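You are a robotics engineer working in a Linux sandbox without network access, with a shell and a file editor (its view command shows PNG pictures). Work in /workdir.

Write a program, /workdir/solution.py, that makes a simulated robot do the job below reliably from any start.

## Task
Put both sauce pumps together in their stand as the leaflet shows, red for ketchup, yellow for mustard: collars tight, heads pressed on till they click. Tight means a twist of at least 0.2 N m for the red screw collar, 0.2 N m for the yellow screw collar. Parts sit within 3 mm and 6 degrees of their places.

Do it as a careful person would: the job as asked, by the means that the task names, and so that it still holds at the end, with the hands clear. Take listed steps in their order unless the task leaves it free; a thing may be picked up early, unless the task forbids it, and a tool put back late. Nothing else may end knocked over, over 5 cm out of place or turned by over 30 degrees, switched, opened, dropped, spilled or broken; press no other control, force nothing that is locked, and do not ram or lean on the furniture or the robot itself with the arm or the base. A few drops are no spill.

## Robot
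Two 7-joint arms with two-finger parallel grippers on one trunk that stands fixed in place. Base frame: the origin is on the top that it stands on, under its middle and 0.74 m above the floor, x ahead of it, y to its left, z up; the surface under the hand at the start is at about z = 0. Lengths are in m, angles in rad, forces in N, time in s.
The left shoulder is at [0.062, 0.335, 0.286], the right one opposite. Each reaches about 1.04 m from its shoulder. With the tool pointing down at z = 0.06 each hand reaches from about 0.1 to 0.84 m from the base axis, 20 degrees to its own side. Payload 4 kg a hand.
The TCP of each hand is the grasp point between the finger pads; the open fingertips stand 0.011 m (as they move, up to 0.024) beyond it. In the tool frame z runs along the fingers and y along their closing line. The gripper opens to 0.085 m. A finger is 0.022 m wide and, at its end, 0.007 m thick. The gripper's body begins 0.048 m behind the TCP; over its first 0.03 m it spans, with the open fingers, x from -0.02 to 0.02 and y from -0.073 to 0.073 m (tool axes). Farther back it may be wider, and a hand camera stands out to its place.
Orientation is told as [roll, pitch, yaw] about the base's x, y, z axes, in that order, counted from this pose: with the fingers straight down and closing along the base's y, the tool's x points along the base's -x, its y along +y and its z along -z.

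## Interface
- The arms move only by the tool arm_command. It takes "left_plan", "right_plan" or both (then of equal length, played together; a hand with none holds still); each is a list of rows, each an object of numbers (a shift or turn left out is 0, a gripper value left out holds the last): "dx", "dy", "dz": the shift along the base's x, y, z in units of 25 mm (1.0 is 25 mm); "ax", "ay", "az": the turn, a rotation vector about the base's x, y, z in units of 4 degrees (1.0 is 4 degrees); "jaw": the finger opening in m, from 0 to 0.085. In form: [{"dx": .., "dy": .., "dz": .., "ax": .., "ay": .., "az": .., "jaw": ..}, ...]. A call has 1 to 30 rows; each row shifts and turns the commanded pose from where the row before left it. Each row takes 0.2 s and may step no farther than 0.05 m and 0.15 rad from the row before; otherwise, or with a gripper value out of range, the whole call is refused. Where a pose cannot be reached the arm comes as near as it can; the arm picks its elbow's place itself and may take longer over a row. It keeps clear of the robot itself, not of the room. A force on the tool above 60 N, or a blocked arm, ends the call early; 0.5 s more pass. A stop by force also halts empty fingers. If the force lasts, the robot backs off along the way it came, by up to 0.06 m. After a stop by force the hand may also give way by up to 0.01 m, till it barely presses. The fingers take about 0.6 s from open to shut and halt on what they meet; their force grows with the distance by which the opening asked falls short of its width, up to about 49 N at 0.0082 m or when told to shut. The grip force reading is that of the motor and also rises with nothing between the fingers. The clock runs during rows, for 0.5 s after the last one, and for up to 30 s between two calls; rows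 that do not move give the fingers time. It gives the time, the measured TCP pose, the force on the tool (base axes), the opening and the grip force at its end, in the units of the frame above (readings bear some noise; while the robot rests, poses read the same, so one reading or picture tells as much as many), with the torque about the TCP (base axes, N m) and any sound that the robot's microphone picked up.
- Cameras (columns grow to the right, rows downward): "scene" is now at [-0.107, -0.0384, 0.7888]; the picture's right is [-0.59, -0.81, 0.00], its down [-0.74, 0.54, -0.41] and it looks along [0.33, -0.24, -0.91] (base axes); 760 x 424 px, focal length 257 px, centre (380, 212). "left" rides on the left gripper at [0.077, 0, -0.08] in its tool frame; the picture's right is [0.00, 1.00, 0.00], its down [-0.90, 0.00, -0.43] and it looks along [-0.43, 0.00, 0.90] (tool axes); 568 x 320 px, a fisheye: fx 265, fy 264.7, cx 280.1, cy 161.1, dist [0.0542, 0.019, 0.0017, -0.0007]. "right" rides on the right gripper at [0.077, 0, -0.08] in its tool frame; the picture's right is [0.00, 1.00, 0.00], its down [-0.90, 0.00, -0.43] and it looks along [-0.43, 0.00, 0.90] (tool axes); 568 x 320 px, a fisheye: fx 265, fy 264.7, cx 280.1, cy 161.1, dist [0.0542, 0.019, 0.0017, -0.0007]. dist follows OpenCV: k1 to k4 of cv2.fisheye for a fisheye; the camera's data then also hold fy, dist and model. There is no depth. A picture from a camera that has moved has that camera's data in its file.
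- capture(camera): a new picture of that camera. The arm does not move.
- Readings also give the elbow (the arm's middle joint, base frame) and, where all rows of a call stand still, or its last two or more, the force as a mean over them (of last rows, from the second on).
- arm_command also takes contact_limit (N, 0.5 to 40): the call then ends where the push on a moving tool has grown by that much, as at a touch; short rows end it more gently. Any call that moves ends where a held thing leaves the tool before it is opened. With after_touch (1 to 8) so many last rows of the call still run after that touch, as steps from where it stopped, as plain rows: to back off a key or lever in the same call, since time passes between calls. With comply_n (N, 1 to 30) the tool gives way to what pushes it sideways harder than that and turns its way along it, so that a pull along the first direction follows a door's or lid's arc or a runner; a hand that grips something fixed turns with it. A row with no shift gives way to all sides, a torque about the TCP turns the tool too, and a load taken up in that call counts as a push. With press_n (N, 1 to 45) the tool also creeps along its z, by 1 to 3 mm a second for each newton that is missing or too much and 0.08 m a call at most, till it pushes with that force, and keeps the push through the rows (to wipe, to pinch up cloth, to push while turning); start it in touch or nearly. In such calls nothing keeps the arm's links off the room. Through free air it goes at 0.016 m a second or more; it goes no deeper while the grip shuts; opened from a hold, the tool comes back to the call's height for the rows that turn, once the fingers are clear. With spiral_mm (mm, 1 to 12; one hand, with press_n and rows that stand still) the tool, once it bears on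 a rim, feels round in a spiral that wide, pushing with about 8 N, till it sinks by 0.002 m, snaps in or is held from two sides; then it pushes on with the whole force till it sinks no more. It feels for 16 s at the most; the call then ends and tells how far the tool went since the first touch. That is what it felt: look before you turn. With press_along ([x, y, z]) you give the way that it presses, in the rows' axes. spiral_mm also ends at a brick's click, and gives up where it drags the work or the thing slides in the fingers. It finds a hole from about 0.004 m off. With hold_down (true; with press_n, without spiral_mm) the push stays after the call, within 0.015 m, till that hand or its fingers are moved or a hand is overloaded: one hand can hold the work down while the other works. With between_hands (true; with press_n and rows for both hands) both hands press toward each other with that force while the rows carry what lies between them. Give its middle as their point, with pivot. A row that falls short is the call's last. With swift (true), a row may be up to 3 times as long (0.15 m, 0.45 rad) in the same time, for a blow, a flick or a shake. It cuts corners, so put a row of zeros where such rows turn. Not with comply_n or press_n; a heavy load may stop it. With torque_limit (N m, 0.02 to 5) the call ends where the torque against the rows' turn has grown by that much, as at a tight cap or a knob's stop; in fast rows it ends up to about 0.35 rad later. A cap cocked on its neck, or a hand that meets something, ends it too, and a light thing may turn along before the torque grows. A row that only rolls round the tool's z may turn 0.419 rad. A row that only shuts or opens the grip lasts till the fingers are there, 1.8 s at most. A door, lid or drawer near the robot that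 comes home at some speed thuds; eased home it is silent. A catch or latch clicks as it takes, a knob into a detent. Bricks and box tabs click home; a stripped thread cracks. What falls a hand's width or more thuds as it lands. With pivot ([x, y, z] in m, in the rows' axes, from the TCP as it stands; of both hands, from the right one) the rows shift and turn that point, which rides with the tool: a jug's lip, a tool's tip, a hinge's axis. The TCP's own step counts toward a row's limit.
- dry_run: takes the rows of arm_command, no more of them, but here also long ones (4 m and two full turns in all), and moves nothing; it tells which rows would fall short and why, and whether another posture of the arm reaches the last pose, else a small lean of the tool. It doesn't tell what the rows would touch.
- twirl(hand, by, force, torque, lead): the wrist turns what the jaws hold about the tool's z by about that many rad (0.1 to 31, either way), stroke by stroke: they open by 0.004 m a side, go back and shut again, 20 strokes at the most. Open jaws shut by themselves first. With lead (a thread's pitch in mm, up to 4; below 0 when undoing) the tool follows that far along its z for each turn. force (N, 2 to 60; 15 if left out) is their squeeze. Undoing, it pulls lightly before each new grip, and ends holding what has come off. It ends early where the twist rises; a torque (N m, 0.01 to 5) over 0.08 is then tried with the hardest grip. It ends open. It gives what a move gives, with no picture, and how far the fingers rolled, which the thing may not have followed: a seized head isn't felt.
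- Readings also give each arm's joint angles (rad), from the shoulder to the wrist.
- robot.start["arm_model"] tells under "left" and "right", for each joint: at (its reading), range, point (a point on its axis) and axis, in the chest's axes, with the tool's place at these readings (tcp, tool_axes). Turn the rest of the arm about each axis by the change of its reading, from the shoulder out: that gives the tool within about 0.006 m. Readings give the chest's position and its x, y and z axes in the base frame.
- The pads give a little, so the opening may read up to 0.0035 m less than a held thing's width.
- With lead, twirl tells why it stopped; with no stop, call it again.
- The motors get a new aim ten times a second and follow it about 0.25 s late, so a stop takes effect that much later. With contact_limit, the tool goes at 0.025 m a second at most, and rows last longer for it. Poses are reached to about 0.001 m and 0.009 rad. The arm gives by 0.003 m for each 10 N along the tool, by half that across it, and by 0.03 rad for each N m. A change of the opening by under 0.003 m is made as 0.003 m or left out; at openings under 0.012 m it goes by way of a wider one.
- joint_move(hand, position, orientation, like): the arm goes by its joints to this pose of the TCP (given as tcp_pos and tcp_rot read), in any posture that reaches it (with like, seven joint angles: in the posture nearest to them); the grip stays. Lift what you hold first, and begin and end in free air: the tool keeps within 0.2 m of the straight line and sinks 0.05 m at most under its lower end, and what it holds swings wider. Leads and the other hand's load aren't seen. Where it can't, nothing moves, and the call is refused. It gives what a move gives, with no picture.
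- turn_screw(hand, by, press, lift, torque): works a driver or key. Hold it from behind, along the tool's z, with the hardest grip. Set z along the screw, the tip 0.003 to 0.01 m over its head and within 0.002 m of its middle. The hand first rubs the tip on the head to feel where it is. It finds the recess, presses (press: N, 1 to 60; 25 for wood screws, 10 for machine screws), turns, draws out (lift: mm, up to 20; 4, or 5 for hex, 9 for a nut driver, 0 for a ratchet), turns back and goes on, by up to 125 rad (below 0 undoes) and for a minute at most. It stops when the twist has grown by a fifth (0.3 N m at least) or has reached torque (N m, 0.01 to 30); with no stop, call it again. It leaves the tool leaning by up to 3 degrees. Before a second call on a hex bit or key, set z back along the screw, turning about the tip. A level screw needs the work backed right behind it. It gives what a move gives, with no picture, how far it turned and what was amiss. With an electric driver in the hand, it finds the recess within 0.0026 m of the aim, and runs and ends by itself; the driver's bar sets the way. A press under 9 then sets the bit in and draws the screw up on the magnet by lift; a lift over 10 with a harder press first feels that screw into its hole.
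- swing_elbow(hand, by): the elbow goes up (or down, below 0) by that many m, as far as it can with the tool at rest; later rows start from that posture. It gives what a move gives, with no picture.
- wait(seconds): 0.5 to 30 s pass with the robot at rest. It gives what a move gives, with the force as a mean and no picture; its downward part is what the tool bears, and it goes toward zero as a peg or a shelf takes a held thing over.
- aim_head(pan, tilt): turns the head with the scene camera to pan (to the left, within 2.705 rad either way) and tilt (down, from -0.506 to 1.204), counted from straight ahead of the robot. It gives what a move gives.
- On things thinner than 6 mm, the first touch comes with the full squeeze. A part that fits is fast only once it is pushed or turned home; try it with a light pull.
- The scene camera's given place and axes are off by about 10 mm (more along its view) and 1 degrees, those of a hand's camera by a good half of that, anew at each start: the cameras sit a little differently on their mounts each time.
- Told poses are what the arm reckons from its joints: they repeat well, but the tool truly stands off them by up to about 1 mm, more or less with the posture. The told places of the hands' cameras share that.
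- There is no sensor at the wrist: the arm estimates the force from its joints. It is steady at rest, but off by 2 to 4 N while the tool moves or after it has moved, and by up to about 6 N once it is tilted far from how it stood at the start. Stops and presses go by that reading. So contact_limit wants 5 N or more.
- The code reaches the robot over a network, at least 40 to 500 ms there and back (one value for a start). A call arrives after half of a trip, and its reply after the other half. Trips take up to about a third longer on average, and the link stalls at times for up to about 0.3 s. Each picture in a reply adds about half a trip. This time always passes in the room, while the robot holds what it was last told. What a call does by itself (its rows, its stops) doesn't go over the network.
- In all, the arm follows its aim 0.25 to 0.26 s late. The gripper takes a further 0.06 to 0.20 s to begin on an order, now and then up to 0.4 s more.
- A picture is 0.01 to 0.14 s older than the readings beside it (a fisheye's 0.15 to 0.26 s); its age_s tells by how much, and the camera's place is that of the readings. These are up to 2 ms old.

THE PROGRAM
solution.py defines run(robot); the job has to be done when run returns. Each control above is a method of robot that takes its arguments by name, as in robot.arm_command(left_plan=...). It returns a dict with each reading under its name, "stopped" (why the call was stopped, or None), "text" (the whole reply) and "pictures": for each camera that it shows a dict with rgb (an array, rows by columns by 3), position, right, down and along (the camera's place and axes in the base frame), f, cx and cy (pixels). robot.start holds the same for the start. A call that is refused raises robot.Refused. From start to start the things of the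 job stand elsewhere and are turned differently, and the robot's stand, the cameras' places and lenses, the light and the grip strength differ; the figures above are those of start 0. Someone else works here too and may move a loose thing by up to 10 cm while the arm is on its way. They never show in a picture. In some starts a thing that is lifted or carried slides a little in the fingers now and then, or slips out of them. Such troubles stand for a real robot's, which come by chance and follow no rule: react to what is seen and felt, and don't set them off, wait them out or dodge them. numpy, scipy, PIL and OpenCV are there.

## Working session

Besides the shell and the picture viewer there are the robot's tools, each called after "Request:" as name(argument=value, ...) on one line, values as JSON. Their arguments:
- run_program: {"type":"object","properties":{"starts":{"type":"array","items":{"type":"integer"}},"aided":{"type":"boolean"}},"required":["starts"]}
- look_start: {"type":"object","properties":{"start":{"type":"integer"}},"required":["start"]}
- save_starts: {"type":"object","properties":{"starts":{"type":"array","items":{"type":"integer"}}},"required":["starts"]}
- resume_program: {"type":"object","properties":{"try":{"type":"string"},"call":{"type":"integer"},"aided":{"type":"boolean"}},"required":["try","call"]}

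Start 0 reads:
t: 0.0
left_tcp_pos: [0.4507, 0.0923, 0.3121]
left_tcp_rot: [0.0, 0.0, 0.001]
left_contact_force: [0.0, 0.0, 0.0]
left_moment: [0.0, 0.0, 0.0]
left_finger_gap: 0.0852
left_gripper_force: 0.0
left_joint angles: [0.29, 0.389, -0.386, 1.386, 0.145, 1.393, 2.466]
left_elbow: [0.2129, 0.291, 0.6759]
right_tcp_pos: [0.4608, -0.3567, 0.2977]
right_tcp_rot: [-0.002, -0.002, 0.0]
right_contact_force: [0.0, 0.0, 0.0]
right_moment: [0.0, 0.0, 0.0]
right_finger_gap: 0.0852
right_gripper_force: 0.0
right_joint angles: [0.799, 0.408, 1.251, 1.642, -0.394, 1.377, -2.637]
right_elbow: [0.188, -0.213, 0.669]
chest position: [0.0001, -0.0, 0.2858]
chest axes: [[1.0, 0.0004, 0.0], [-0.0004, 1.0, 0.0], [0.0, 0.0, 1.0]]
head pan, tilt: [-0.627, 1.154]
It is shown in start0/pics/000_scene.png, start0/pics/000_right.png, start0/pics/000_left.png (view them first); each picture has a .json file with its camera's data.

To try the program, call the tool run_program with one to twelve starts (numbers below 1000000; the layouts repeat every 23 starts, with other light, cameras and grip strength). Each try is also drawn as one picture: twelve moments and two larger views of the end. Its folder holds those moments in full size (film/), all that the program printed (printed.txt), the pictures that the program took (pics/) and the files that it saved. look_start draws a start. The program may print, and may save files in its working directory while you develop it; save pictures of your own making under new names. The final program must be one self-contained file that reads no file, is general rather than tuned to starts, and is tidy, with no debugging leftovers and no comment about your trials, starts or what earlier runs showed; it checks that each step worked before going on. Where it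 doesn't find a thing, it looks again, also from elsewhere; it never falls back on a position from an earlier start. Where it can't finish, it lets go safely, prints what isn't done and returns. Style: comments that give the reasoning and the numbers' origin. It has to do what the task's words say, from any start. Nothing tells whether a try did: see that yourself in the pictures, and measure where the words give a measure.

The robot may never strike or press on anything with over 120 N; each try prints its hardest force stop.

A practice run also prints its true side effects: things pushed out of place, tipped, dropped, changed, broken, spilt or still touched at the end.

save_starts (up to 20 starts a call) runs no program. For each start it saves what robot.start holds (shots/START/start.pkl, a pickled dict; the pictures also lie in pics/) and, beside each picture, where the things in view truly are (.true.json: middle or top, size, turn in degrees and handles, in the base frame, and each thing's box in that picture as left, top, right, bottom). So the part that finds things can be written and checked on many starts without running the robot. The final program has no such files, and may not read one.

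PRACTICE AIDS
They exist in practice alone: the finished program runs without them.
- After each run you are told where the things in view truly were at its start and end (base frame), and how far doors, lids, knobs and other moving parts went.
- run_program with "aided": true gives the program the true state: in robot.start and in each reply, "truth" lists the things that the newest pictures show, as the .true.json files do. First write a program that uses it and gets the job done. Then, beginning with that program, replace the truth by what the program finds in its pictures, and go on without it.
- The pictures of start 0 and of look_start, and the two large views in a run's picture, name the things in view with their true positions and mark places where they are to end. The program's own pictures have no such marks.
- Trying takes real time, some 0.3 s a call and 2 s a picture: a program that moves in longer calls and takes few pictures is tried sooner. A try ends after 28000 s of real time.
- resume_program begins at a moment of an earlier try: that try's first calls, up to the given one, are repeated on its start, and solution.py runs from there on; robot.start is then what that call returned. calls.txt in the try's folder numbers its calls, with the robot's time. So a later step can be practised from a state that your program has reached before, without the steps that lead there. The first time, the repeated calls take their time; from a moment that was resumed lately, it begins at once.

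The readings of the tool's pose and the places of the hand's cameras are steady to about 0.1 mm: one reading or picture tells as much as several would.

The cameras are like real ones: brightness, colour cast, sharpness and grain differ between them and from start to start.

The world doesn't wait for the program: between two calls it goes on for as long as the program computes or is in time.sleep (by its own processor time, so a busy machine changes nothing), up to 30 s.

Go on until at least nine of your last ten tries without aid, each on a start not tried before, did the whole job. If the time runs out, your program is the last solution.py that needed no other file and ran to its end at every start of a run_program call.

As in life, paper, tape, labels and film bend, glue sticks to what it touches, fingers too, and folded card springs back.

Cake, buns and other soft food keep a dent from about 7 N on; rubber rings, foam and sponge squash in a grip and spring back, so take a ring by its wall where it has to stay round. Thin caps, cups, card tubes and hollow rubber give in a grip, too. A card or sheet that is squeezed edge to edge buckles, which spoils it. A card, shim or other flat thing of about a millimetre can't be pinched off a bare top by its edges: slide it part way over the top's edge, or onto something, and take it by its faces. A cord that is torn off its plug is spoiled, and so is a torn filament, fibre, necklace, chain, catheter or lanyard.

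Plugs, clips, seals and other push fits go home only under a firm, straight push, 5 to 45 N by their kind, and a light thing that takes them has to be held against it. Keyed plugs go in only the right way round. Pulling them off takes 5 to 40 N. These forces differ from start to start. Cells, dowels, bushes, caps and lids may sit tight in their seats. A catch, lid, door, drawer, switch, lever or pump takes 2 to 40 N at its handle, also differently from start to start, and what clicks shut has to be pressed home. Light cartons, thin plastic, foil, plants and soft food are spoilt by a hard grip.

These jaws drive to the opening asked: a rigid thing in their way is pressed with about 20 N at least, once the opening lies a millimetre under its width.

```bash
cd /workdir; ls -laR . | head -50; for f in start0/pics/*.json; do echo $f; cat $f; echo; done; nproc; free -g; python3 -V; pip list 2>/dev/null
```

```text
.:
total 16
drwxr-xr-x  4 agent agent 4096 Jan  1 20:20 .
drwxr-xr-x 22 root  root  4096 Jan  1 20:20 ..
drwxr-xr-x  2 agent agent 4096 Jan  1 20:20 pics
drwxr-xr-x  3 agent agent 4096 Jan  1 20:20 start0

./pics:
total 8
drwxr-xr-x 2 agent agent 4096 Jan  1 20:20 .
drwxr-xr-x 4 agent agent 4096 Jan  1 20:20 ..

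./start0:
total 12
drwxr-xr-x 3 agent agent 4096 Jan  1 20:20 .
drwxr-xr-x 4 agent agent 4096 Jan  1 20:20 ..
drwxr-xr-x 2 agent agent 4096 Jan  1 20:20 pics

./start0/pics:
total 1092
drwxr-xr-x 2 agent agent   4096 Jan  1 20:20 .
drwxr-xr-x 3 agent agent   4096 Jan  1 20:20 ..
-rw-r--r-- 1 agent agent    270 Jan  1  1970 000_left.json
-rw-r--r-- 1 agent agent 321795 Jan  1  1970 000_left.png
-rw-r--r-- 1 agent agent    273 Jan  1  1970 000_right.json
-rw-r--r-- 1 agent agent 270003 Jan  1  1970 000_right.png
-rw-r--r-- 1 agent agent    200 Jan  1  1970 000_scene.json
-rw-r--r-- 1 agent agent 500564 Jan  1  1970 000_scene.png
start0/pics/000_left.json
{"position": [0.374, 0.0929, 0.3923], "right": [-0.0023, 1.0, -0.0004], "down": [0.9021, 0.0022, 0.4315], "along": [0.4315, 0.0006, -0.9021], "f": 265.0, "cx": 280.1, "cy": 161.1, "fy": 264.7, "dist": [0.0542, 0.019, 0.0017, -0.0007], "model": "fisheye", "age_s": 0.243}
start0/pics/000_right.json
{"position": [0.3833, -0.3576, 0.3776], "right": [-0.0008, 1.0, -0.0007], "down": [0.9019, 0.0011, 0.4319], "along": [0.4319, -0.0003, -0.9019], "f": 265.0, "cx": 280.1, "cy": 161.1, "fy": 264.7, "dist": [0.0542, 0.019, 0.0017, -0.0007], "model": "fisheye", "age_s": 0.254}
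start0/pics/000_scene.json
{"position": [-0.107, -0.0384, 0.7888], "right": [-0.5854, -0.8107, 0.0], "down": [-0.7412, 0.5353, -0.4051], "along": [0.3284, -0.2371, -0.9143], "f": 257.0, "cx": 380.0, "cy": 212.0, "age_s": 0.038}
2
               total        used        free      shared  buff/cache   available
Mem:               3           0           3           0           0           3
Swap:              0           0           0
Python 3.13.15
```

View /workdir/start0/pics/000_scene.png

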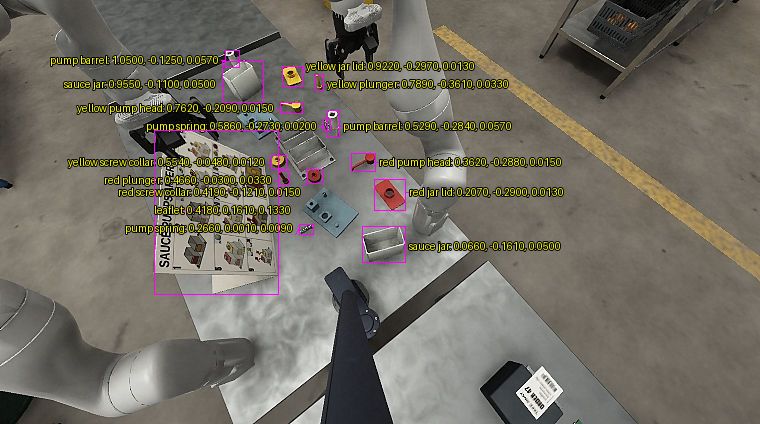

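View /workdir/start0/pics/000_right.png

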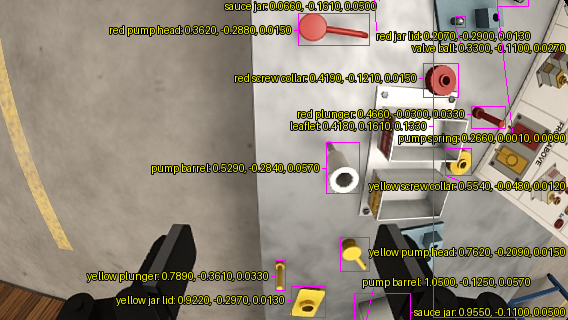

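View /workdir/start0/pics/000_left.png

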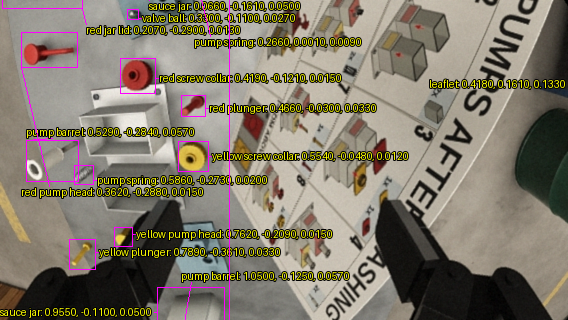

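Request:
save_starts(starts=[0,1,2,3,4,5,6,7,8,9,10,11])

```text
shots/0: start.pkl, pics/000_scene.true.json, pics/000_right.true.json, pics/000_left.true.json
shots/1: start.pkl, pics/000_scene.true.json, pics/000_right.true.json, pics/000_left.true.json
shots/2: start.pkl, pics/000_scene.true.json, pics/000_right.true.json, pics/000_left.true.json
shots/3: start.pkl, pics/000_scene.true.json, pics/000_right.true.json, pics/000_left.true.json
shots/4: start.pkl, pics/000_scene.true.json, pics/000_right.true.json, pics/000_left.true.json
shots/5: start.pkl, pics/000_scene.true.json, pics/000_right.true.json, pics/000_left.true.json
shots/6: start.pkl, pics/000_scene.true.json, pics/000_right.true.json, pics/000_left.true.json
shots/7: start.pkl, pics/000_scene.true.json, pics/000_right.true.json, pics/000_left.true.json
shots/8: start.pkl, pics/000_scene.true.json, pics/000_right.true.json, pics/000_left.true.json
shots/9: start.pkl, pics/000_scene.true.json, pics/000_right.true.json, pics/000_left.true.json
shots/10: start.pkl, pics/000_scene.true.json, pics/000_right.true.json, pics/000_left.true.json
shots/11: start.pkl, pics/000_scene.true.json, pics/000_right.true.json, pics/000_left.true.json
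```

Request:
save_starts(starts=[12,13,14,15,16,17,18,19,20,21,22])

```text
shots/12: start.pkl, pics/000_scene.true.json, pics/000_right.true.json, pics/000_left.true.json
shots/13: start.pkl, pics/000_scene.true.json, pics/000_right.true.json, pics/000_left.true.json
shots/14: start.pkl, pics/000_scene.true.json, pics/000_right.true.json, pics/000_left.true.json
shots/15: start.pkl, pics/000_scene.true.json, pics/000_right.true.json, pics/000_left.true.json
shots/16: start.pkl, pics/000_scene.true.json, pics/000_right.true.json, pics/000_left.true.json
shots/17: start.pkl, pics/000_scene.true.json, pics/000_right.true.json, pics/000_left.true.json
shots/18: start.pkl, pics/000_scene.true.json, pics/000_right.true.json, pics/000_left.true.json
shots/19: start.pkl, pics/000_scene.true.json, pics/000_right.true.json, pics/000_left.true.json
shots/20: start.pkl, pics/000_scene.true.json, pics/000_right.true.json, pics/000_left.true.json
shots/21: start.pkl, pics/000_scene.true.json, pics/000_right.true.json, pics/000_left.true.json
shots/22: start.pkl, pics/000_scene.true.json, pics/000_right.true.json, pics/000_left.true.json
```

```bash
cd /workdir; mkdir -p tmp; cat > tmp/list.py <<'E'
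import json,glob,pickle
for s in range(23):
    d={}
    for c in ('scene','left','right'):
        for t in json.load(open(f'shots/{s}/pics/000_{c}.true.json'))['things']:
            d[(t['name'],tuple(t['centre']))]=t
    st=pickle.load(open(f'shots/{s}/start.pkl','rb'))
    print('== start',s,len(d),st['left_tcp_pos'],st['right_tcp_pos'],st['head pan, tilt'],st['chest position'])
    for k in sorted(d):
        t=d[k]; print('   %-20s'%t['name'],t['centre'],t['size'],t['yaw'],t['tilt'],{a:b for a,b in t.items() if a not in('name','centre','size','yaw','tilt','box','foot_top_z')} or '')
E
python3 tmp/list.py > tmp/list.txt; head -130 tmp/list.txt
```

```text
== start 0 16 [0.4507, 0.0923, 0.3121] [0.4608, -0.3567, 0.2977] [-0.627, 1.154] [0.0001, -0.0, 0.2858]
   leaflet              [0.418, 0.161, 0.133] [0.42, 0.193, 0.265] -20.0 0 
   pump barrel          [0.529, -0.284, 0.057] [0.034, 0.034, 0.113] -83.0 0 
   pump barrel          [1.05, -0.125, 0.057] [0.034, 0.034, 0.113] 43.0 0 
   pump spring          [0.266, 0.001, 0.009] [0.018, 0.018, 0.04] -5.0 90 
   pump spring          [0.586, -0.273, 0.02] [0.018, 0.018, 0.04] -169.0 0 
   red jar lid          [0.207, -0.29, 0.013] [0.058, 0.11, 0.025] 89.0 0 
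   red plunger          [0.466, -0.03, 0.033] [0.019, 0.019, 0.066] -17.0 0 
   red pump head        [0.362, -0.288, 0.015] [0.036, 0.097, 0.03] 175.0 0 
   red screw collar     [0.419, -0.121, 0.015] [0.045, 0.045, 0.024] 98.0 9 
   sauce jar            [0.066, -0.161, 0.05] [0.058, 0.11, 0.1] -20.0 0 
   sauce jar            [0.955, -0.11, 0.05] [0.058, 0.11, 0.1] -165.0 0 
   valve ball           [0.33, -0.11, 0.027] [0.012, 0.012, 0.012] 15.0 0 
   yellow jar lid       [0.922, -0.297, 0.013] [0.058, 0.11, 0.025] 79.0 0 
   yellow plunger       [0.789, -0.361, 0.033] [0.019, 0.019, 0.066] -121.0 0 
   yellow pump head     [0.762, -0.209, 0.015] [0.036, 0.097, 0.03] 124.0 0 
   yellow screw collar  [0.554, -0.048, 0.012] [0.045, 0.045, 0.024] 71.0 0 
== start 1 16 [0.4475, 0.1061, 0.2738] [0.3738, -0.2676, 0.3353] [0.101, 0.99] [-0.0, -0.0, 0.2858]
   pump barrel          [0.39, -0.186, 0.057] [0.034, 0.034, 0.113] 110.0 0 
   pump barrel          [0.511, -0.063, 0.063] [0.034, 0.034, 0.113] 126.0 0 
   pump spring          [0.302, 0.231, 0.02] [0.018, 0.018, 0.04] 49.0 0 
   pump spring          [0.728, -0.026, 0.02] [0.018, 0.018, 0.04] 81.0 0 
   red jar lid          [0.724, -0.135, 0.013] [0.058, 0.11, 0.025] -154.0 0 
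   red plunger          [0.362, -0.105, 0.008] [0.019, 0.019, 0.066] -48.0 94 
   red pump head        [0.645, 0.002, 0.015] [0.036, 0.097, 0.03] 154.0 0 
   red screw collar     [0.819, -0.372, 0.012] [0.045, 0.045, 0.024] 20.0 0 
   sauce jar            [0.121, 0.138, 0.05] [0.058, 0.11, 0.1] -168.0 0 
   sauce jar            [0.839, -0.235, 0.05] [0.058, 0.11, 0.1] 135.0 0 
   valve ball           [0.355, 0.038, 0.027] [0.012, 0.012, 0.012] 150.0 0 
   valve ball           [0.617, -0.248, 0.027] [0.012, 0.012, 0.012] 122.0 0 
   yellow jar lid       [0.201, 0.298, 0.013] [0.058, 0.11, 0.025] 126.0 0 
   yellow plunger       [0.591, 0.074, 0.033] [0.019, 0.019, 0.066] 135.0 0 
   yellow pump head     [0.535, 0.128, 0.015] [0.036, 0.097, 0.03] -67.0 0 
   yellow screw collar  [0.418, 0.188, 0.012] [0.045, 0.045, 0.024] 109.0 0 
== start 2 16 [0.448, 0.1037, 0.3125] [0.4665, -0.279, 0.3597] [0.016, 1.025] [0.0, 0.0, 0.2857]
   drying board         [0.315, 0.05, 0.02] [0.16, 0.11, 0.04] 138.0 0 
   pump barrel          [0.172, 0.274, 0.057] [0.034, 0.034, 0.113] 176.0 0 
   pump barrel          [0.677, -0.29, 0.067] [0.034, 0.034, 0.113] -163.0 0 
   pump spring          [0.162, 0.04, 0.02] [0.018, 0.018, 0.04] -8.0 0 
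   pump spring          [0.79, -0.069, 0.02] [0.018, 0.018, 0.04] 166.0 0 
   red jar lid          [0.675, -0.035, 0.013] [0.058, 0.11, 0.025] 133.0 0 
   red plunger          [0.912, -0.273, 0.033] [0.019, 0.019, 0.066] -106.0 0 
   red pump head        [0.381, -0.184, 0.015] [0.036, 0.097, 0.03] 53.0 0 
   red screw collar     [0.75, -0.143, 0.012] [0.045, 0.045, 0.024] -11.0 0 
   sauce jar            [0.112, 0.165, 0.05] [0.058, 0.11, 0.1] 46.0 0 
   sauce jar            [0.756, -0.398, 0.05] [0.058, 0.11, 0.1] -91.0 0 
   valve ball           [0.373, 0.04, 0.027] [0.012, 0.012, 0.012] 138.0 0 
   yellow jar lid       [0.32, 0.289, 0.013] [0.058, 0.11, 0.025] -60.0 0 
   yellow plunger       [0.508, 0.119, 0.033] [0.019, 0.019, 0.066] -95.0 0 
   yellow pump head     [0.461, 0.188, 0.015] [0.036, 0.097, 0.03] 30.0 0 
   yellow screw collar  [0.576, 0.032, 0.012] [0.045, 0.045, 0.024] -176.0 0 
== start 3 16 [0.3927, 0.2403, 0.3656] [0.4383, -0.1387, 0.3342] [0.093, 0.998] [-0.0001, 0.0, 0.2857]
   pump barrel          [0.389, -0.365, 0.057] [0.034, 0.034, 0.113] 174.0 0 
   pump barrel          [0.443, 0.088, 0.063] [0.034, 0.034, 0.113] -40.0 0 
   pump spring          [0.573, 0.191, 0.02] [0.018, 0.018, 0.04] 35.0 0 
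   pump spring          [0.649, -0.152, 0.02] [0.018, 0.018, 0.04] -33.0 0 
   red jar lid          [0.598, -0.379, 0.013] [0.058, 0.11, 0.025] 163.0 0 
   red plunger          [0.356, 0.096, 0.033] [0.019, 0.019, 0.066] 62.0 0 
   red pump head        [0.522, -0.144, 0.015] [0.036, 0.097, 0.03] -57.0 0 
   red screw collar     [0.585, -0.007, 0.012] [0.045, 0.045, 0.024] -53.0 0 
   sauce jar            [0.294, -0.386, 0.05] [0.058, 0.11, 0.1] -172.0 0 
   sauce jar            [0.474, 0.531, 0.05] [0.058, 0.11, 0.1] -6.0 0 
   valve ball           [0.369, 0.247, 0.027] [0.012, 0.012, 0.012] 67.0 0 
   valve ball           [0.422, -0.134, 0.027] [0.012, 0.012, 0.012] 81.0 0 
   yellow jar lid       [0.547, 0.391, 0.013] [0.058, 0.11, 0.025] 53.0 0 
   yellow plunger       [0.338, 0.143, 0.033] [0.019, 0.019, 0.066] 103.0 0 
   yellow pump head     [0.61, 0.088, 0.015] [0.036, 0.097, 0.03] 56.0 0 
   yellow screw collar  [0.386, 0.502, 0.012] [0.045, 0.045, 0.024] 43.0 0 
== start 4 16 [0.4416, 0.1293, 0.3007] [0.3709, -0.2713, 0.3367] [-0.086, 1.051] [0.0002, 0.0, 0.2858]
   pump barrel          [0.169, 0.002, 0.057] [0.034, 0.034, 0.113] -94.0 0 
   pump barrel          [0.734, -0.024, 0.057] [0.034, 0.034, 0.113] -115.0 0 
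   pump spring          [0.335, -0.103, 0.02] [0.018, 0.018, 0.04] 54.0 0 
   pump spring          [0.662, -0.251, 0.03] [0.018, 0.018, 0.04] 86.0 0 
   red jar lid          [0.831, -0.227, 0.013] [0.058, 0.11, 0.025] 54.0 0 
   red plunger          [0.599, 0.064, 0.033] [0.019, 0.019, 0.066] 83.0 0 
   red pump head        [0.704, -0.106, 0.015] [0.036, 0.097, 0.03] 16.0 0 
   red screw collar     [0.718, -0.41, 0.012] [0.045, 0.045, 0.024] 122.0 0 
   sauce jar            [0.071, 0.127, 0.05] [0.058, 0.11, 0.1] -67.0 0 
   sauce jar            [0.888, -0.403, 0.05] [0.058, 0.11, 0.1] -25.0 0 
   valve ball           [0.329, 0.074, 0.027] [0.012, 0.012, 0.012] 137.0 0 
   valve ball           [0.568, -0.214, 0.027] [0.012, 0.012, 0.012] 145.0 0 
   yellow jar lid       [0.3, 0.327, 0.013] [0.058, 0.11, 0.025] 152.0 0 
   yellow plunger       [0.385, 0.17, 0.033] [0.019, 0.019, 0.066] 16.0 0 
   yellow pump head     [0.473, 0.152, 0.015] [0.036, 0.097, 0.03] -76.0 0 
   yellow screw collar  [0.383, 0.253, 0.012] [0.045, 0.045, 0.024] 36.0 0 
== start 5 16 [0.5075, 0.1942, 0.2731] [0.4902, -0.2349, 0.2681] [0.056, 1.019] [-0.0001, 0.0001, 0.2858]
   pump barrel          [0.222, 0.028, 0.057] [0.034, 0.034, 0.113] 142.0 0 
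   pump barrel          [0.6, 0.035, 0.057] [0.034, 0.034, 0.113] -113.0 0 
   pump spring          [0.528, 0.169, 0.02] [0.018, 0.018, 0.04] 84.0 0 
   pump spring          [0.721, -0.031, 0.02] [0.018, 0.018, 0.04] 169.0 0 
   red jar lid          [0.867, -0.197, 0.013] [0.058, 0.11, 0.025] -53.0 0 
   red plunger          [0.666, -0.156, 0.033] [0.019, 0.019, 0.066] -63.0 0 
   red pump head        [0.672, -0.283, 0.015] [0.036, 0.097, 0.03] 13.0 0 
   red screw collar     [0.609, -0.122, 0.019] [0.045, 0.045, 0.024] -11.0 20 
   sauce jar            [0.158, 0.14, 0.05] [0.058, 0.11, 0.1] 103.0 0 
   sauce jar            [0.814, -0.325, 0.05] [0.058, 0.11, 0.1] -166.0 0 
   valve ball           [0.376, 0.061, 0.027] [0.012, 0.012, 0.012] 129.0 0 
   valve ball           [0.552, -0.3, 0.027] [0.012, 0.012, 0.012] 126.0 0 
   yellow jar lid       [0.246, 0.359, 0.013] [0.058, 0.11, 0.025] 171.0 0 
   yellow plunger       [0.405, -0.016, 0.039] [0.019, 0.019, 0.066] -107.0 0 
   yellow pump head     [0.406, 0.201, 0.015] [0.036, 0.097, 0.03] -16.0 0 
   yellow screw collar  [0.275, 0.228, 0.012] [0.045, 0.045, 0.024] 177.0 0 
== start 6 16 [0.4424, 0.1247, 0.303] [0.4858, -0.2437, 0.2636] [-0.056, 1.056] [-0.0, 0.0003, 0.2859]
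   pump barrel          [0.311, 0.056, 0.067] [0.034, 0.034, 0.113] 108.0 0 
   pump barrel          [0.556, 0.084, 0.057] [0.034, 0.034, 0.113] 80.0 0 
   pump spring          [0.224, 0.119, 0.02] [0.018, 0.018, 0.04] -158.0 0 
   pump spring          [0.69, -0.155, 0.02] [0.018, 0.018, 0.04] 10.0 0 
   red jar lid          [0.854, -0.2, 0.013] [0.058, 0.11, 0.025] -117.0 0 
   red plunger          [0.795, -0.285, 0.033] [0.019, 0.019, 0.066] -48.0 0 
   red pump head        [0.395, -0.167, 0.015] [0.036, 0.097, 0.03] -5.0 0 
   red screw collar     [0.658, -0.043, 0.012] [0.045, 0.045, 0.024] 144.0 0 
   sauce jar            [0.111, 0.138, 0.05] [0.058, 0.11, 0.1] 127.0 0 
   sauce jar            [0.751, -0.443, 0.05] [0.058, 0.11, 0.1] 23.0 0 
   valve ball           [0.357, 0.013, 0.027] [0.012, 0.012, 0.012] 137.0 0 
   valve ball           [0.609, -0.243, 0.027] [0.012, 0.012, 0.012] 138.0 0 
   yellow jar lid       [0.423, 0.11, 0.013] [0.058, 0.11, 0.025] -137.0 0 
   yellow plunger       [0.177, 0.006, 0.033] [0.019, 0.019, 0.066] 98.0 0 
   yellow pump head     [0.489, 0.2, 0.015] [0.036, 0.097, 0.03] 58.0 0 
   yellow screw collar  [0.369, 0.236, 0.012] [0.045, 0.045, 0.024] 45.0 0 
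== start 7 16 [0.5364, 0.0866, 0.2693] [0.5013, -0.3766, 0.2853] [0.093, 0.934] [-0.0001, 0.0, 0.2857]
   pump barrel          [0.228, 0.334, 0.057] [0.034, 0.034, 0.113] -112.0 0 
   pump barrel          [0.461, -0.048, 0.063] [0.034, 0.034, 0.113] 37.0 0 
   pump spring          [0.476, -0.202, 0.02] [0.018, 0.018, 0.04] -151.0 0 
   pump spring          [0.685, -0.062, 0.02] [0.018, 0.018, 0.04] 51.0 0 
   red jar lid          [0.873, -0.247, 0.013] [0.058, 0.11, 0.025] 47.0 0 
   red plunger          [0.76, -0.295, 0.033] [0.019, 0.019, 0.066] -20.0 0 
   red pump head        [0.73, -0.154, 0.015] [0.036, 0.097, 0.03] 161.0 0 
   red screw collar     [0.816, -0.35, 0.012] [0.045, 0.045, 0.024] 25.0 0 
   sauce jar            [0.207, -0.105, 0.05] [0.058, 0.11, 0.1] 166.0 0 
   sauce jar            [0.737, -0.483, 0.05] [0.058, 0.11, 0.1] -44.0 0 
```

```bash
cd /workdir; python3 -c "
import cv2,pickle,numpy as np
d=pickle.load(open('shots/0/start.pkl','rb'))
im=d['pictures']['scene']['rgb'][:,:,::-1]
cv2.imwrite('tmp/a.png',cv2.resize(im[30:310,130:470],None,fx=4,fy=4,interpolation=cv2.INTER_CUBIC))
a=np.vstack([d['pictures'][c]['rgb'][:,:,::-1] for c in ('left','right')])
cv2.imwrite('tmp/b.png',cv2.resize(a,None,fx=2,fy=2,interpolation=cv2.INTER_CUBIC))
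"
```

```text
(no output)
```

View /workdir/tmp/a.png

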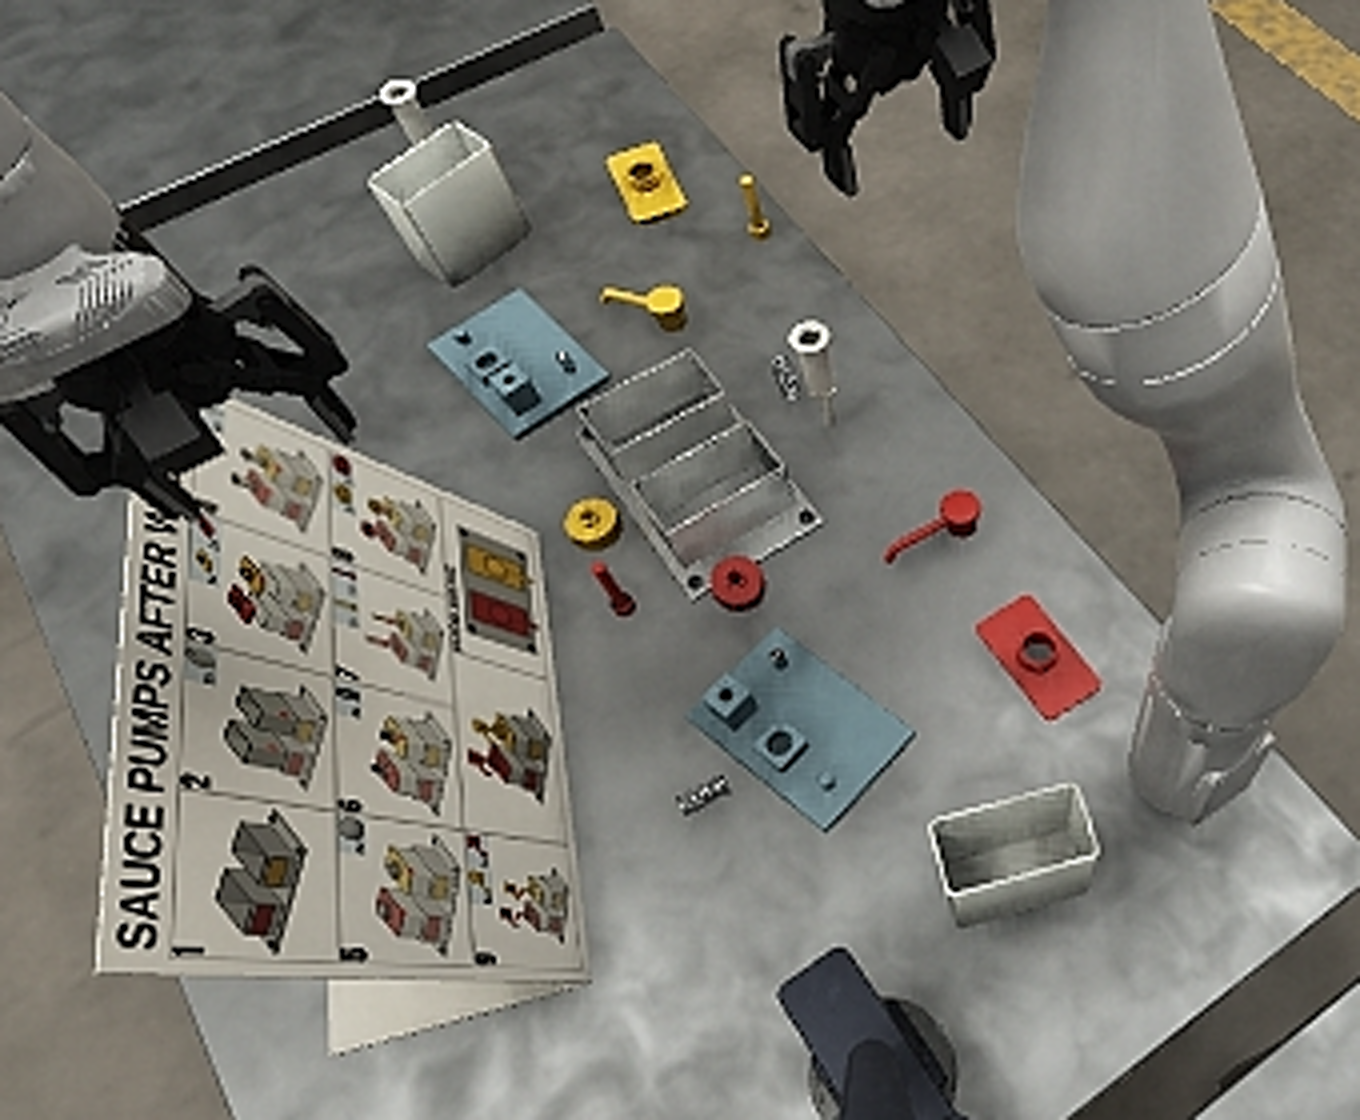

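View /workdir/tmp/b.png

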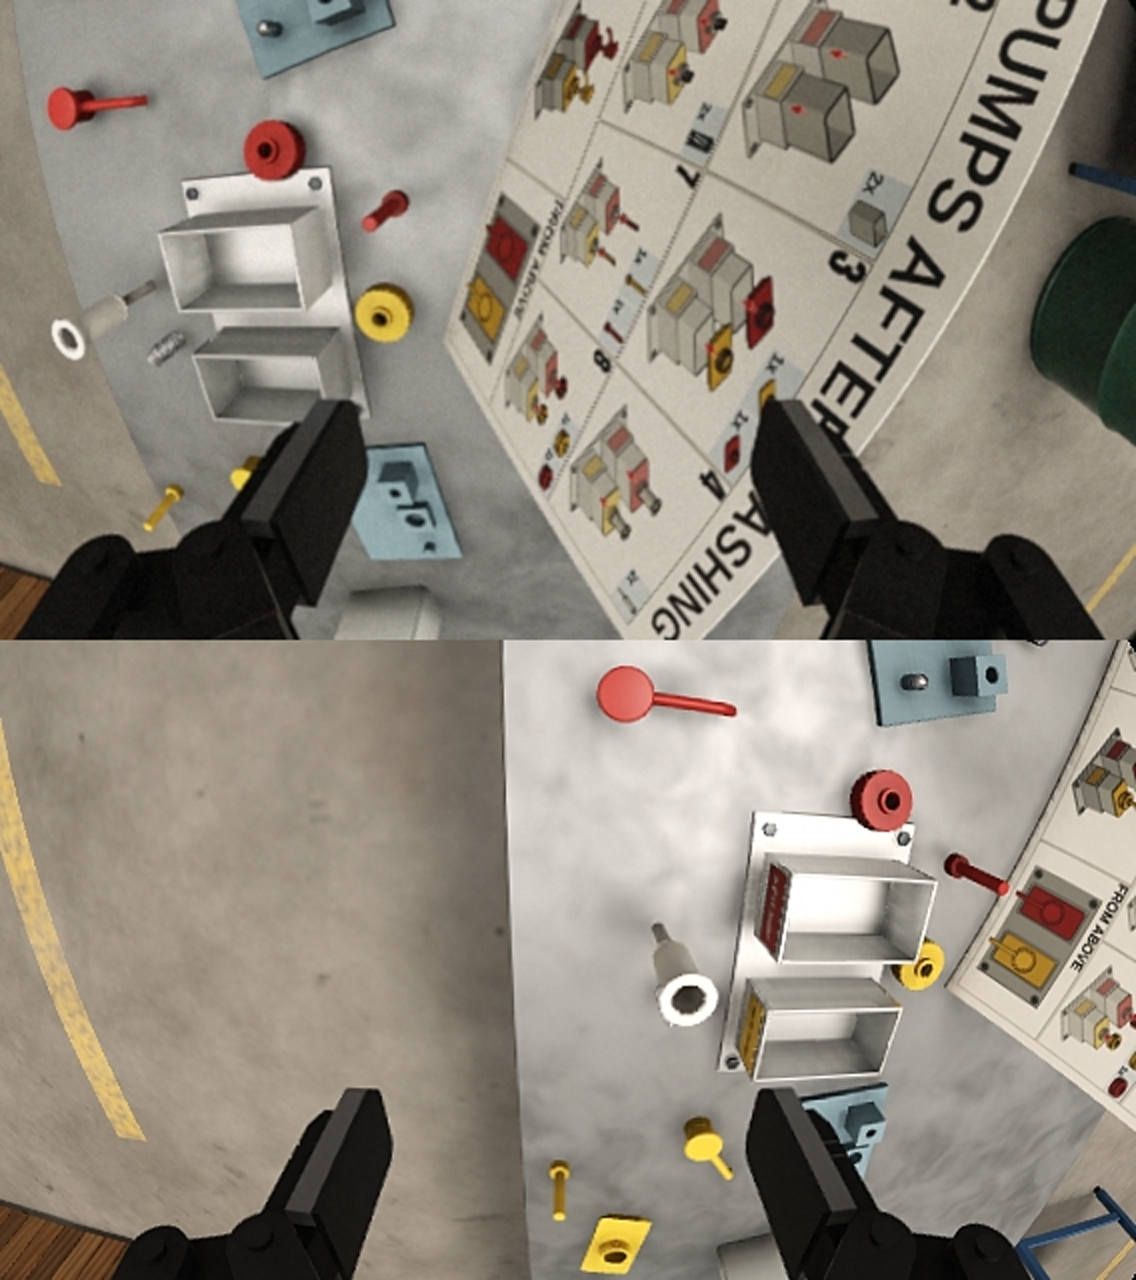

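```bash
cd /workdir; sed -n 121,420p tmp/list.txt | sed -E 's/\[0\.[0-9]+, 0\.[0-9]+, 0\.[0-9]+\] (-?[0-9.]+ [0-9]+)/\1/; s/ +/ /g' | awk '/^==/{printf "\n%s\n",$0;next}{printf "%s;",$0}'
```

```text
 pump barrel [0.228, 0.334, 0.057] -112.0 0 ; pump barrel [0.461, -0.048, 0.063] 37.0 0 ; pump spring [0.476, -0.202, 0.02] -151.0 0 ; pump spring [0.685, -0.062, 0.02] 51.0 0 ; red jar lid [0.873, -0.247, 0.013] 47.0 0 ; red plunger [0.76, -0.295, 0.033] -20.0 0 ; red pump head [0.73, -0.154, 0.015] 161.0 0 ; red screw collar [0.816, -0.35, 0.012] 25.0 0 ; sauce jar [0.207, -0.105, 0.05] 166.0 0 ; sauce jar [0.737, -0.483, 0.05] -44.0 0 ; valve ball [0.402, 0.111, 0.027] 158.0 0 ; valve ball [0.618, -0.26, 0.027] 137.0 0 ; yellow jar lid [0.17, 0.195, 0.013] -68.0 0 ; yellow plunger [0.299, 0.068, 0.043] 176.0 0 ; yellow pump head [0.42, 0.245, 0.015] -41.0 0 ; yellow screw collar [0.57, 0.083, 0.012] -44.0 0 ;
== start 8 16 [0.4911, 0.3865, 0.2982] [0.3759, -0.008, 0.3399] [0.66, 0.979] [-0.0001, 0.0001, 0.2858]
 pump barrel [0.431, 0.305, 0.057] -157.0 0 ; pump barrel [0.588, 0.022, 0.057] 66.0 0 ; pump spring [0.329, 0.006, 0.02] -148.0 0 ; pump spring [0.914, 0.272, 0.02] 113.0 0 ; red jar lid [0.846, 0.201, 0.013] -90.0 0 ; red plunger [0.956, 0.332, 0.033] -27.0 0 ; red pump head [0.679, 0.321, 0.015] -39.0 0 ; red screw collar [0.733, 0.206, 0.012] 153.0 0 ; sauce jar [0.055, 0.188, 0.05] 164.0 0 ; sauce jar [0.996, 0.105, 0.05] 56.0 0 ; valve ball [0.35, 0.147, 0.027] -173.0 0 ; valve ball [0.741, 0.104, 0.027] 170.0 0 ; yellow jar lid [0.269, 0.232, 0.013] 84.0 0 ; yellow plunger [0.171, 0.31, 0.033] -162.0 0 ; yellow pump head [0.563, 0.24, 0.015] 71.0 0 ; yellow screw collar [0.497, 0.034, 0.012] 170.0 0 ;
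== start 9 16 [0.4377, 0.1412, 0.3164] [0.4178, -0.1923, 0.3689] [0.098, 1.023] [-0.0, -0.0001, 0.2858]
 pump barrel [0.286, -0.058, 0.057] -134.0 0 ; pump barrel [0.515, -0.043, 0.06] -92.0 21 ; pump spring [0.299, 0.18, 0.03] -59.0 0 ; pump spring [0.474, -0.257, 0.02] 178.0 0 ; red jar lid [0.828, -0.33, 0.013] 37.0 0 ; red plunger [0.597, 0.033, 0.033] 60.0 0 ; red pump head [0.795, -0.206, 0.015] -65.0 0 ; red screw collar [0.697, -0.073, 0.012] -179.0 0 ; sauce jar [0.159, 0.249, 0.05] 165.0 0 ; sauce jar [0.696, -0.413, 0.05] 121.0 0 ; valve ball [0.338, 0.11, 0.027] 133.0 0 ; valve ball [0.612, -0.182, 0.027] 131.0 0 ; yellow jar lid [0.374, 0.285, 0.013] 104.0 0 ; yellow plunger [0.549, 0.181, 0.033] 150.0 0 ; yellow pump head [0.532, 0.077, 0.015] -44.0 0 ; yellow screw collar [0.442, 0.196, 0.012] -55.0 0 ;
== start 10 16 [0.4309, 0.161, 0.3664] [0.4815, -0.2511, 0.3026] [0.021, 1.021] [-0.0, -0.0, 0.2857]
 pump barrel [0.494, -0.075, 0.063] -91.0 0 ; pump barrel [0.8, -0.344, 0.057] -71.0 0 ; pump spring [0.345, -0.111, 0.02] -68.0 0 ; pump spring [0.521, -0.262, 0.02] -85.0 0 ; red jar lid [0.915, -0.384, 0.013] -144.0 0 ; red plunger [0.573, -0.092, 0.039] 38.0 0 ; red pump head [0.565, 0.077, 0.015] -73.0 0 ; red screw collar [0.665, -0.046, 0.012] -23.0 0 ; sauce jar [0.138, -0.071, 0.05] 77.0 0 ; sauce jar [0.779, -0.167, 0.05] 146.0 0 ; valve ball [0.321, 0.077, 0.027] 133.0 0 ; valve ball [0.635, -0.175, 0.027] 132.0 0 ; yellow jar lid [0.191, 0.271, 0.013] 91.0 0 ; yellow plunger [0.381, 0.267, 0.033] -74.0 0 ; yellow pump head [0.425, 0.153, 0.015] -133.0 0 ; yellow screw collar [0.374, -0.029, 0.016] -122.0 12 ;
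== start 11 16 [0.4289, 0.1667, 0.3449] [0.4956, -0.3136, 0.2863] [0.028, 1.03] [-0.0001, -0.0001, 0.2856]
 pump barrel [0.439, -0.2, 0.057] -34.0 0 ; pump barrel [0.612, -0.147, 0.057] 110.0 0 ; pump spring [0.374, 0.122, 0.02] 19.0 0 ; pump spring [0.639, -0.196, 0.02] 160.0 0 ; red jar lid [0.922, -0.232, 0.013] -152.0 0 ; red plunger [0.7, -0.104, 0.033] 10.0 0 ; red pump head [0.642, -0.055, 0.015] 169.0 0 ; red screw collar [0.808, -0.118, 0.012] 80.0 0 ; sauce jar [0.111, 0.155, 0.05] 148.0 0 ; sauce jar [0.758, -0.38, 0.05] -87.0 0 ; valve ball [0.312, 0.015, 0.027] 118.0 0 ; valve ball [0.566, -0.212, 0.027] 140.0 0 ; yellow jar lid [0.316, 0.312, 0.013] -44.0 0 ; yellow plunger [0.533, 0.107, 0.033] 152.0 0 ; yellow pump head [0.478, 0.176, 0.015] -142.0 0 ; yellow screw collar [0.572, 0.062, 0.012] -104.0 0 ;
== start 12 16 [0.4215, 0.184, 0.3184] [0.4274, -0.1703, 0.2802] [-0.229, 0.826] [0.0, 0.0001, 0.2857]
 pump barrel [0.354, 0.167, 0.057] -23.0 0 ; pump barrel [0.586, -0.387, 0.057] 49.0 0 ; pump spring [0.421, -0.432, 0.02] -87.0 0 ; pump spring [0.445, 0.272, 0.009] 7.0 90 ; red jar lid [0.589, -0.53, 0.013] 160.0 0 ; red plunger [0.317, -0.077, 0.033] -74.0 0 ; red pump head [0.557, -0.288, 0.015] 121.0 0 ; red screw collar [0.331, -0.156, 0.012] -116.0 0 ; sauce jar [0.208, -0.357, 0.05] -152.0 0 ; sauce jar [0.319, 0.356, 0.05] -4.0 0 ; valve ball [0.413, -0.242, 0.027] 86.0 0 ; valve ball [0.532, 0.128, 0.027] 96.0 0 ; yellow jar lid [0.569, 0.403, 0.013] 142.0 0 ; yellow plunger [0.334, 0.072, 0.033] -68.0 0 ; yellow pump head [0.62, 0.097, 0.015] 27.0 0 ; yellow screw collar [0.462, -0.097, 0.018] 123.0 0 ;
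== start 13 16 [0.4583, 0.0342, 0.3704] [0.4648, -0.3906, 0.266] [-0.632, 1.045] [-0.0, 0.0001, 0.2857]
 leaflet [0.373, 0.156, 0.133] 0.0 0 ; pump barrel [0.287, -0.085, 0.023] 121.0 86 ; pump barrel [0.538, -0.02, 0.057] -99.0 0 ; pump spring [0.349, -0.288, 0.02] -49.0 0 ; pump spring [0.556, -0.25, 0.02] -90.0 0 ; red jar lid [-0.042, -0.213, 0.013] 100.0 0 ; red plunger [0.254, 0.011, 0.033] -56.0 0 ; red pump head [0.193, -0.291, 0.015] 77.0 0 ; red screw collar [0.211, -0.151, 0.019] -107.0 20 ; sauce jar [0.028, -0.11, 0.05] 107.0 0 ; sauce jar [0.882, -0.054, 0.05] -165.0 0 ; valve ball [0.26, -0.116, 0.027] 2.0 4 ; yellow jar lid [0.908, -0.181, 0.013] 105.0 0 ; yellow plunger [0.468, -0.289, 0.033] 143.0 0 ; yellow pump head [0.725, -0.298, 0.015] -138.0 0 ; yellow screw collar [0.694, -0.027, 0.012] 180.0 0 ;
== start 14 16 [0.4355, 0.148, 0.3171] [0.4939, -0.2267, 0.3052] [0.194, 0.977] [0.0, -0.0, 0.2858]
 pump barrel [0.336, -0.147, 0.057] 40.0 0 ; pump barrel [0.429, 0.011, 0.063] 115.0 0 ; pump spring [0.491, 0.094, 0.02] -95.0 0 ; pump spring [0.498, -0.224, 0.02] -156.0 0 ; red jar lid [0.777, -0.153, 0.013] -63.0 0 ; red plunger [0.438, -0.325, 0.033] 73.0 0 ; red pump head [0.666, -0.061, 0.015] -9.0 0 ; red screw collar [0.872, -0.266, 0.012] 164.0 0 ; sauce jar [0.359, 0.237, 0.05] 156.0 0 ; sauce jar [0.667, -0.245, 0.05] 145.0 0 ; valve ball [0.258, 0.14, 0.027] 148.0 0 ; valve ball [0.539, -0.095, 0.027] 144.0 0 ; yellow jar lid [0.219, 0.359, 0.013] 147.0 0 ; yellow plunger [0.407, 0.329, 0.033] -79.0 0 ; yellow pump head [0.428, 0.157, 0.015] -19.0 0 ; yellow screw collar [0.274, -0.03, 0.012] -94.0 0 ;
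== start 15 16 [0.4286, 0.1663, 0.3068] [0.4935, -0.2273, 0.2803] [-0.11, 1.044] [-0.0002, -0.0001, 0.2859]
 pump barrel [0.496, 0.174, 0.057] -134.0 0 ; pump barrel [0.824, -0.168, 0.057] -114.0 0 ; pump spring [0.243, -0.018, 0.02] -143.0 0 ; pump spring [0.593, -0.11, 0.026] 42.0 0 ; red jar lid [0.923, -0.347, 0.013] -142.0 0 ; red plunger [0.789, -0.11, 0.033] -112.0 0 ; red pump head [0.712, -0.056, 0.015] -180.0 0 ; red screw collar [0.459, -0.211, 0.012] 148.0 0 ; sauce jar [0.112, 0.175, 0.05] -11.0 0 ; sauce jar [0.747, -0.413, 0.05] 3.0 0 ; valve ball [0.341, 0.11, 0.027] 137.0 0 ; valve ball [0.608, -0.236, 0.027] 115.0 0 ; yellow jar lid [0.392, 0.246, 0.013] -10.0 0 ; yellow plunger [0.556, 0.033, 0.033] 103.0 0 ; yellow pump head [0.267, 0.333, 0.015] 43.0 0 ; yellow screw collar [0.192, 0.259, 0.012] -176.0 0 ;
== start 16 16 [0.3692, 0.0714, 0.3692] [0.4627, -0.2857, 0.3286] [0.03, 1.079] [0.0, -0.0, 0.2858]
 leaflet [0.231, -0.237, 0.133] 136.0 0 ; pump barrel [0.549, -0.162, 0.063] 47.0 0 ; pump barrel [0.648, -0.046, 0.057] 148.0 0 ; pump spring [0.316, 0.412, 0.02] -173.0 0 ; pump spring [0.47, -0.337, 0.02] -15.0 0 ; red jar lid [0.859, -0.194, 0.013] 107.0 0 ; red plunger [0.597, -0.011, 0.008] 136.0 94 ; red pump head [0.735, -0.084, 0.015] -19.0 0 ; red screw collar [0.46, -0.247, 0.012] 19.0 0 ; sauce jar [0.075, 0.158, 0.05] 39.0 0 ; sauce jar [0.696, -0.433, 0.05] 65.0 0 ; valve ball [0.314, 0.016, 0.027] 133.0 0 ; yellow jar lid [0.315, 0.25, 0.013] 12.0 0 ; yellow plunger [0.418, -0.151, 0.033] 29.0 0 ; yellow pump head [0.478, 0.165, 0.015] 0.0 0 ; yellow screw collar [0.448, 0.068, 0.015] -38.0 9 ;
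== start 17 16 [0.4444, 0.1185, 0.2969] [0.4122, -0.3545, 0.3394] [-0.037, 1.007] [0.0001, -0.0001, 0.2857]
 pump barrel [0.184, 0.198, 0.057] -108.0 0 ; pump barrel [0.684, -0.134, 0.057] -50.0 0 ; pump spring [0.166, 0.355, 0.02] 148.0 0 ; pump spring [0.458, -0.164, 0.02] 130.0 0 ; red jar lid [0.857, -0.318, 0.013] -132.0 0 ; red plunger [0.522, -0.416, 0.033] -5.0 0 ; red pump head [0.803, -0.182, 0.015] 11.0 0 ; red screw collar [0.768, -0.341, 0.012] -168.0 0 ; sauce jar [0.403, 0.181, 0.05] 58.0 0 ; sauce jar [0.746, -0.495, 0.05] 157.0 0 ; valve ball [0.37, 0.025, 0.027] 134.0 0 ; valve ball [0.622, -0.183, 0.027] 127.0 0 ; yellow jar lid [0.281, 0.272, 0.013] 3.0 0 ; yellow plunger [0.349, -0.149, 0.033] 34.0 0 ; yellow pump head [0.663, -0.036, 0.015] -138.0 0 ; yellow screw collar [0.158, 0.066, 0.012] 123.0 0 ;
== start 18 16 [0.4148, 0.1974, 0.3554] [0.4173, -0.1937, 0.3672] [-0.072, 0.997] [-0.0, 0.0, 0.2857]
 leaflet [0.256, -0.232, 0.133] 137.0 0 ; pump barrel [0.375, -0.133, 0.057] -35.0 0 ; pump barrel [0.649, -0.427, 0.057] 7.0 0 ; pump spring [0.481, -0.034, 0.026] -62.0 0 ; pump spring [0.79, -0.088, 0.02] -78.0 0 ; red jar lid [0.701, 0.0, 0.013] 58.0 0 ; red plunger [0.465, -0.211, 0.033] 76.0 0 ; red pump head [0.539, -0.416, 0.015] -31.0 0 ; red screw collar [0.63, -0.054, 0.012] -76.0 0 ; sauce jar [0.365, 0.297, 0.05] -114.0 0 ; sauce jar [0.812, -0.369, 0.05] 180.0 0 ; valve ball [0.375, 0.128, 0.027] 168.0 0 ; yellow jar lid [0.174, 0.261, 0.013] 143.0 0 ; yellow plunger [0.466, 0.161, 0.033] 76.0 0 ; yellow pump head [0.565, 0.123, 0.015] -80.0 0 ; yellow screw collar [0.231, -0.001, 0.012] 30.0 0 ;
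== start 19 16 [0.3614, 0.1024, 0.3678] [0.4813, -0.2533, 0.3321] [-0.065, 1.028] [-0.0001, -0.0, 0.2859]
 leaflet [0.266, -0.254, 0.133] 127.0 0 ; pump barrel [0.406, 0.021, 0.057] 158.0 0 ; pump barrel [0.552, 0.056, 0.057] -73.0 0 ; pump spring [0.449, 0.275, 0.02] 14.0 0 ; pump spring [0.856, -0.268, 0.02] -34.0 0 ; red jar lid [0.872, -0.367, 0.013] -67.0 0 ; red plunger [0.603, -0.372, 0.033] 68.0 0 ; red pump head [0.747, -0.136, 0.015] -3.0 0 ; red screw collar [0.648, -0.04, 0.012] -96.0 0 ; sauce jar [0.426, 0.185, 0.05] -160.0 0 ; sauce jar [0.719, -0.49, 0.05] -124.0 0 ; valve ball [0.35, 0.06, 0.027] 135.0 0 ; yellow jar lid [0.286, 0.267, 0.013] 44.0 0 ; yellow plunger [0.475, 0.092, 0.033] 102.0 0 ; yellow pump head [0.127, 0.15, 0.015] 128.0 0 ; yellow screw collar [0.229, 0.041, 0.018] -70.0 18 ;
== start 20 16 [0.4647, 0.2815, 0.2859] [0.4476, -0.1024, 0.2764] [0.318, 0.988] [0.0001, -0.0001, 0.2858]
 leaflet [0.683, -0.156, 0.133] -177.0 0 ; pump barrel [0.367, -0.019, 0.057] -54.0 0 ; pump barrel [0.637, 0.017, 0.057] -149.0 0 ; pump spring [0.078, 0.212, 0.02] -52.0 0 ; pump spring [0.714, 0.229, 0.02] 74.0 0 ; red jar lid [1.031, 0.203, 0.013] -168.0 0 ; red plunger [0.728, 0.286, 0.033] -115.0 0 ; red pump head [0.558, 0.031, 0.015] -154.0 0 ; red screw collar [0.684, 0.119, 0.015] -167.0 9 ; sauce jar [0.119, 0.057, 0.05] -174.0 0 ; sauce jar [1.016, 0.037, 0.05] 108.0 0 ; valve ball [0.328, 0.154, 0.027] 147.0 0 ; yellow jar lid [0.202, 0.33, 0.013] 144.0 0 ; yellow plunger [0.393, 0.214, 0.033] 0.0 0 ; yellow pump head [0.529, 0.265, 0.015] 123.0 0 ; yellow screw collar [0.403, 0.312, 0.012] -103.0 0 ;
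== start 21 16 [0.4398, 0.1317, 0.3136] [0.4657, -0.2808, 0.3467] [-0.077, 0.925] [-0.0001, 0.0001, 0.286]
 pump barrel [0.672, -0.129, 0.057] 62.0 0 ; pump barrel [0.83, -0.137, 0.057] -137.0 0 ; pump spring [0.418, -0.183, 0.02] 103.0 0 ; pump spring [0.468, -0.211, 0.02] 139.0 0 ; red jar lid [0.871, -0.225, 0.013] -127.0 0 ; red plunger [0.492, -0.256, 0.033] 151.0 0 ; red pump head [0.574, -0.493, 0.015] 26.0 0 ; red screw collar [0.739, -0.099, 0.012] -5.0 0 ; sauce jar [0.453, 0.141, 0.05] 56.0 0 ; sauce jar [0.826, -0.383, 0.05] -6.0 0 ; valve ball [0.354, 0.056, 0.027] 137.0 0 ; valve ball [0.601, -0.237, 0.027] 136.0 0 ; yellow jar lid [0.299, 0.268, 0.013] 140.0 0 ; yellow plunger [0.578, 0.127, 0.033] -37.0 0 ; yellow pump head [0.532, 0.055, 0.015] 101.0 0 ; yellow screw collar [0.366, -0.141, 0.012] 82.0 0 ;
== start 22 16 [0.4422, 0.1258, 0.3078] [0.411, -0.207, 0.3665] [0.04, 1.042] [0.0001, -0.0001, 0.2858]
 pump barrel [0.384, -0.169, 0.057] -69.0 0 ; pump barrel [0.548, -0.212, 0.057] -157.0 0 ; pump spring [0.323, 0.219, 0.02] -69.0 0 ; pump spring [0.689, -0.092, 0.02] 86.0 0 ; red jar lid [0.926, -0.259, 0.013] 39.0 0 ; red plunger [0.465, -0.114, 0.039] -162.0 0 ; red pump head [0.602, -0.371, 0.015] 48.0 0 ; red screw collar [0.746, -0.126, 0.012] 6.0 0 ; sauce jar [0.069, 0.203, 0.05] 38.0 0 ; sauce jar [0.843, -0.345, 0.05] 121.0 0 ; valve ball [0.352, 0.079, 0.027] 130.0 0 ; valve ball [0.635, -0.221, 0.027] 142.0 0 ; yellow jar lid [0.512, 0.13, 0.013] -84.0 0 ; yellow plunger [0.303, -0.049, 0.033] -1.0 0 ; yellow pump head [0.583, -0.005, 0.015] 76.0 0 ; yellow screw collar [0.246, -0.01, 0.012] -137.0 0 ;
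```

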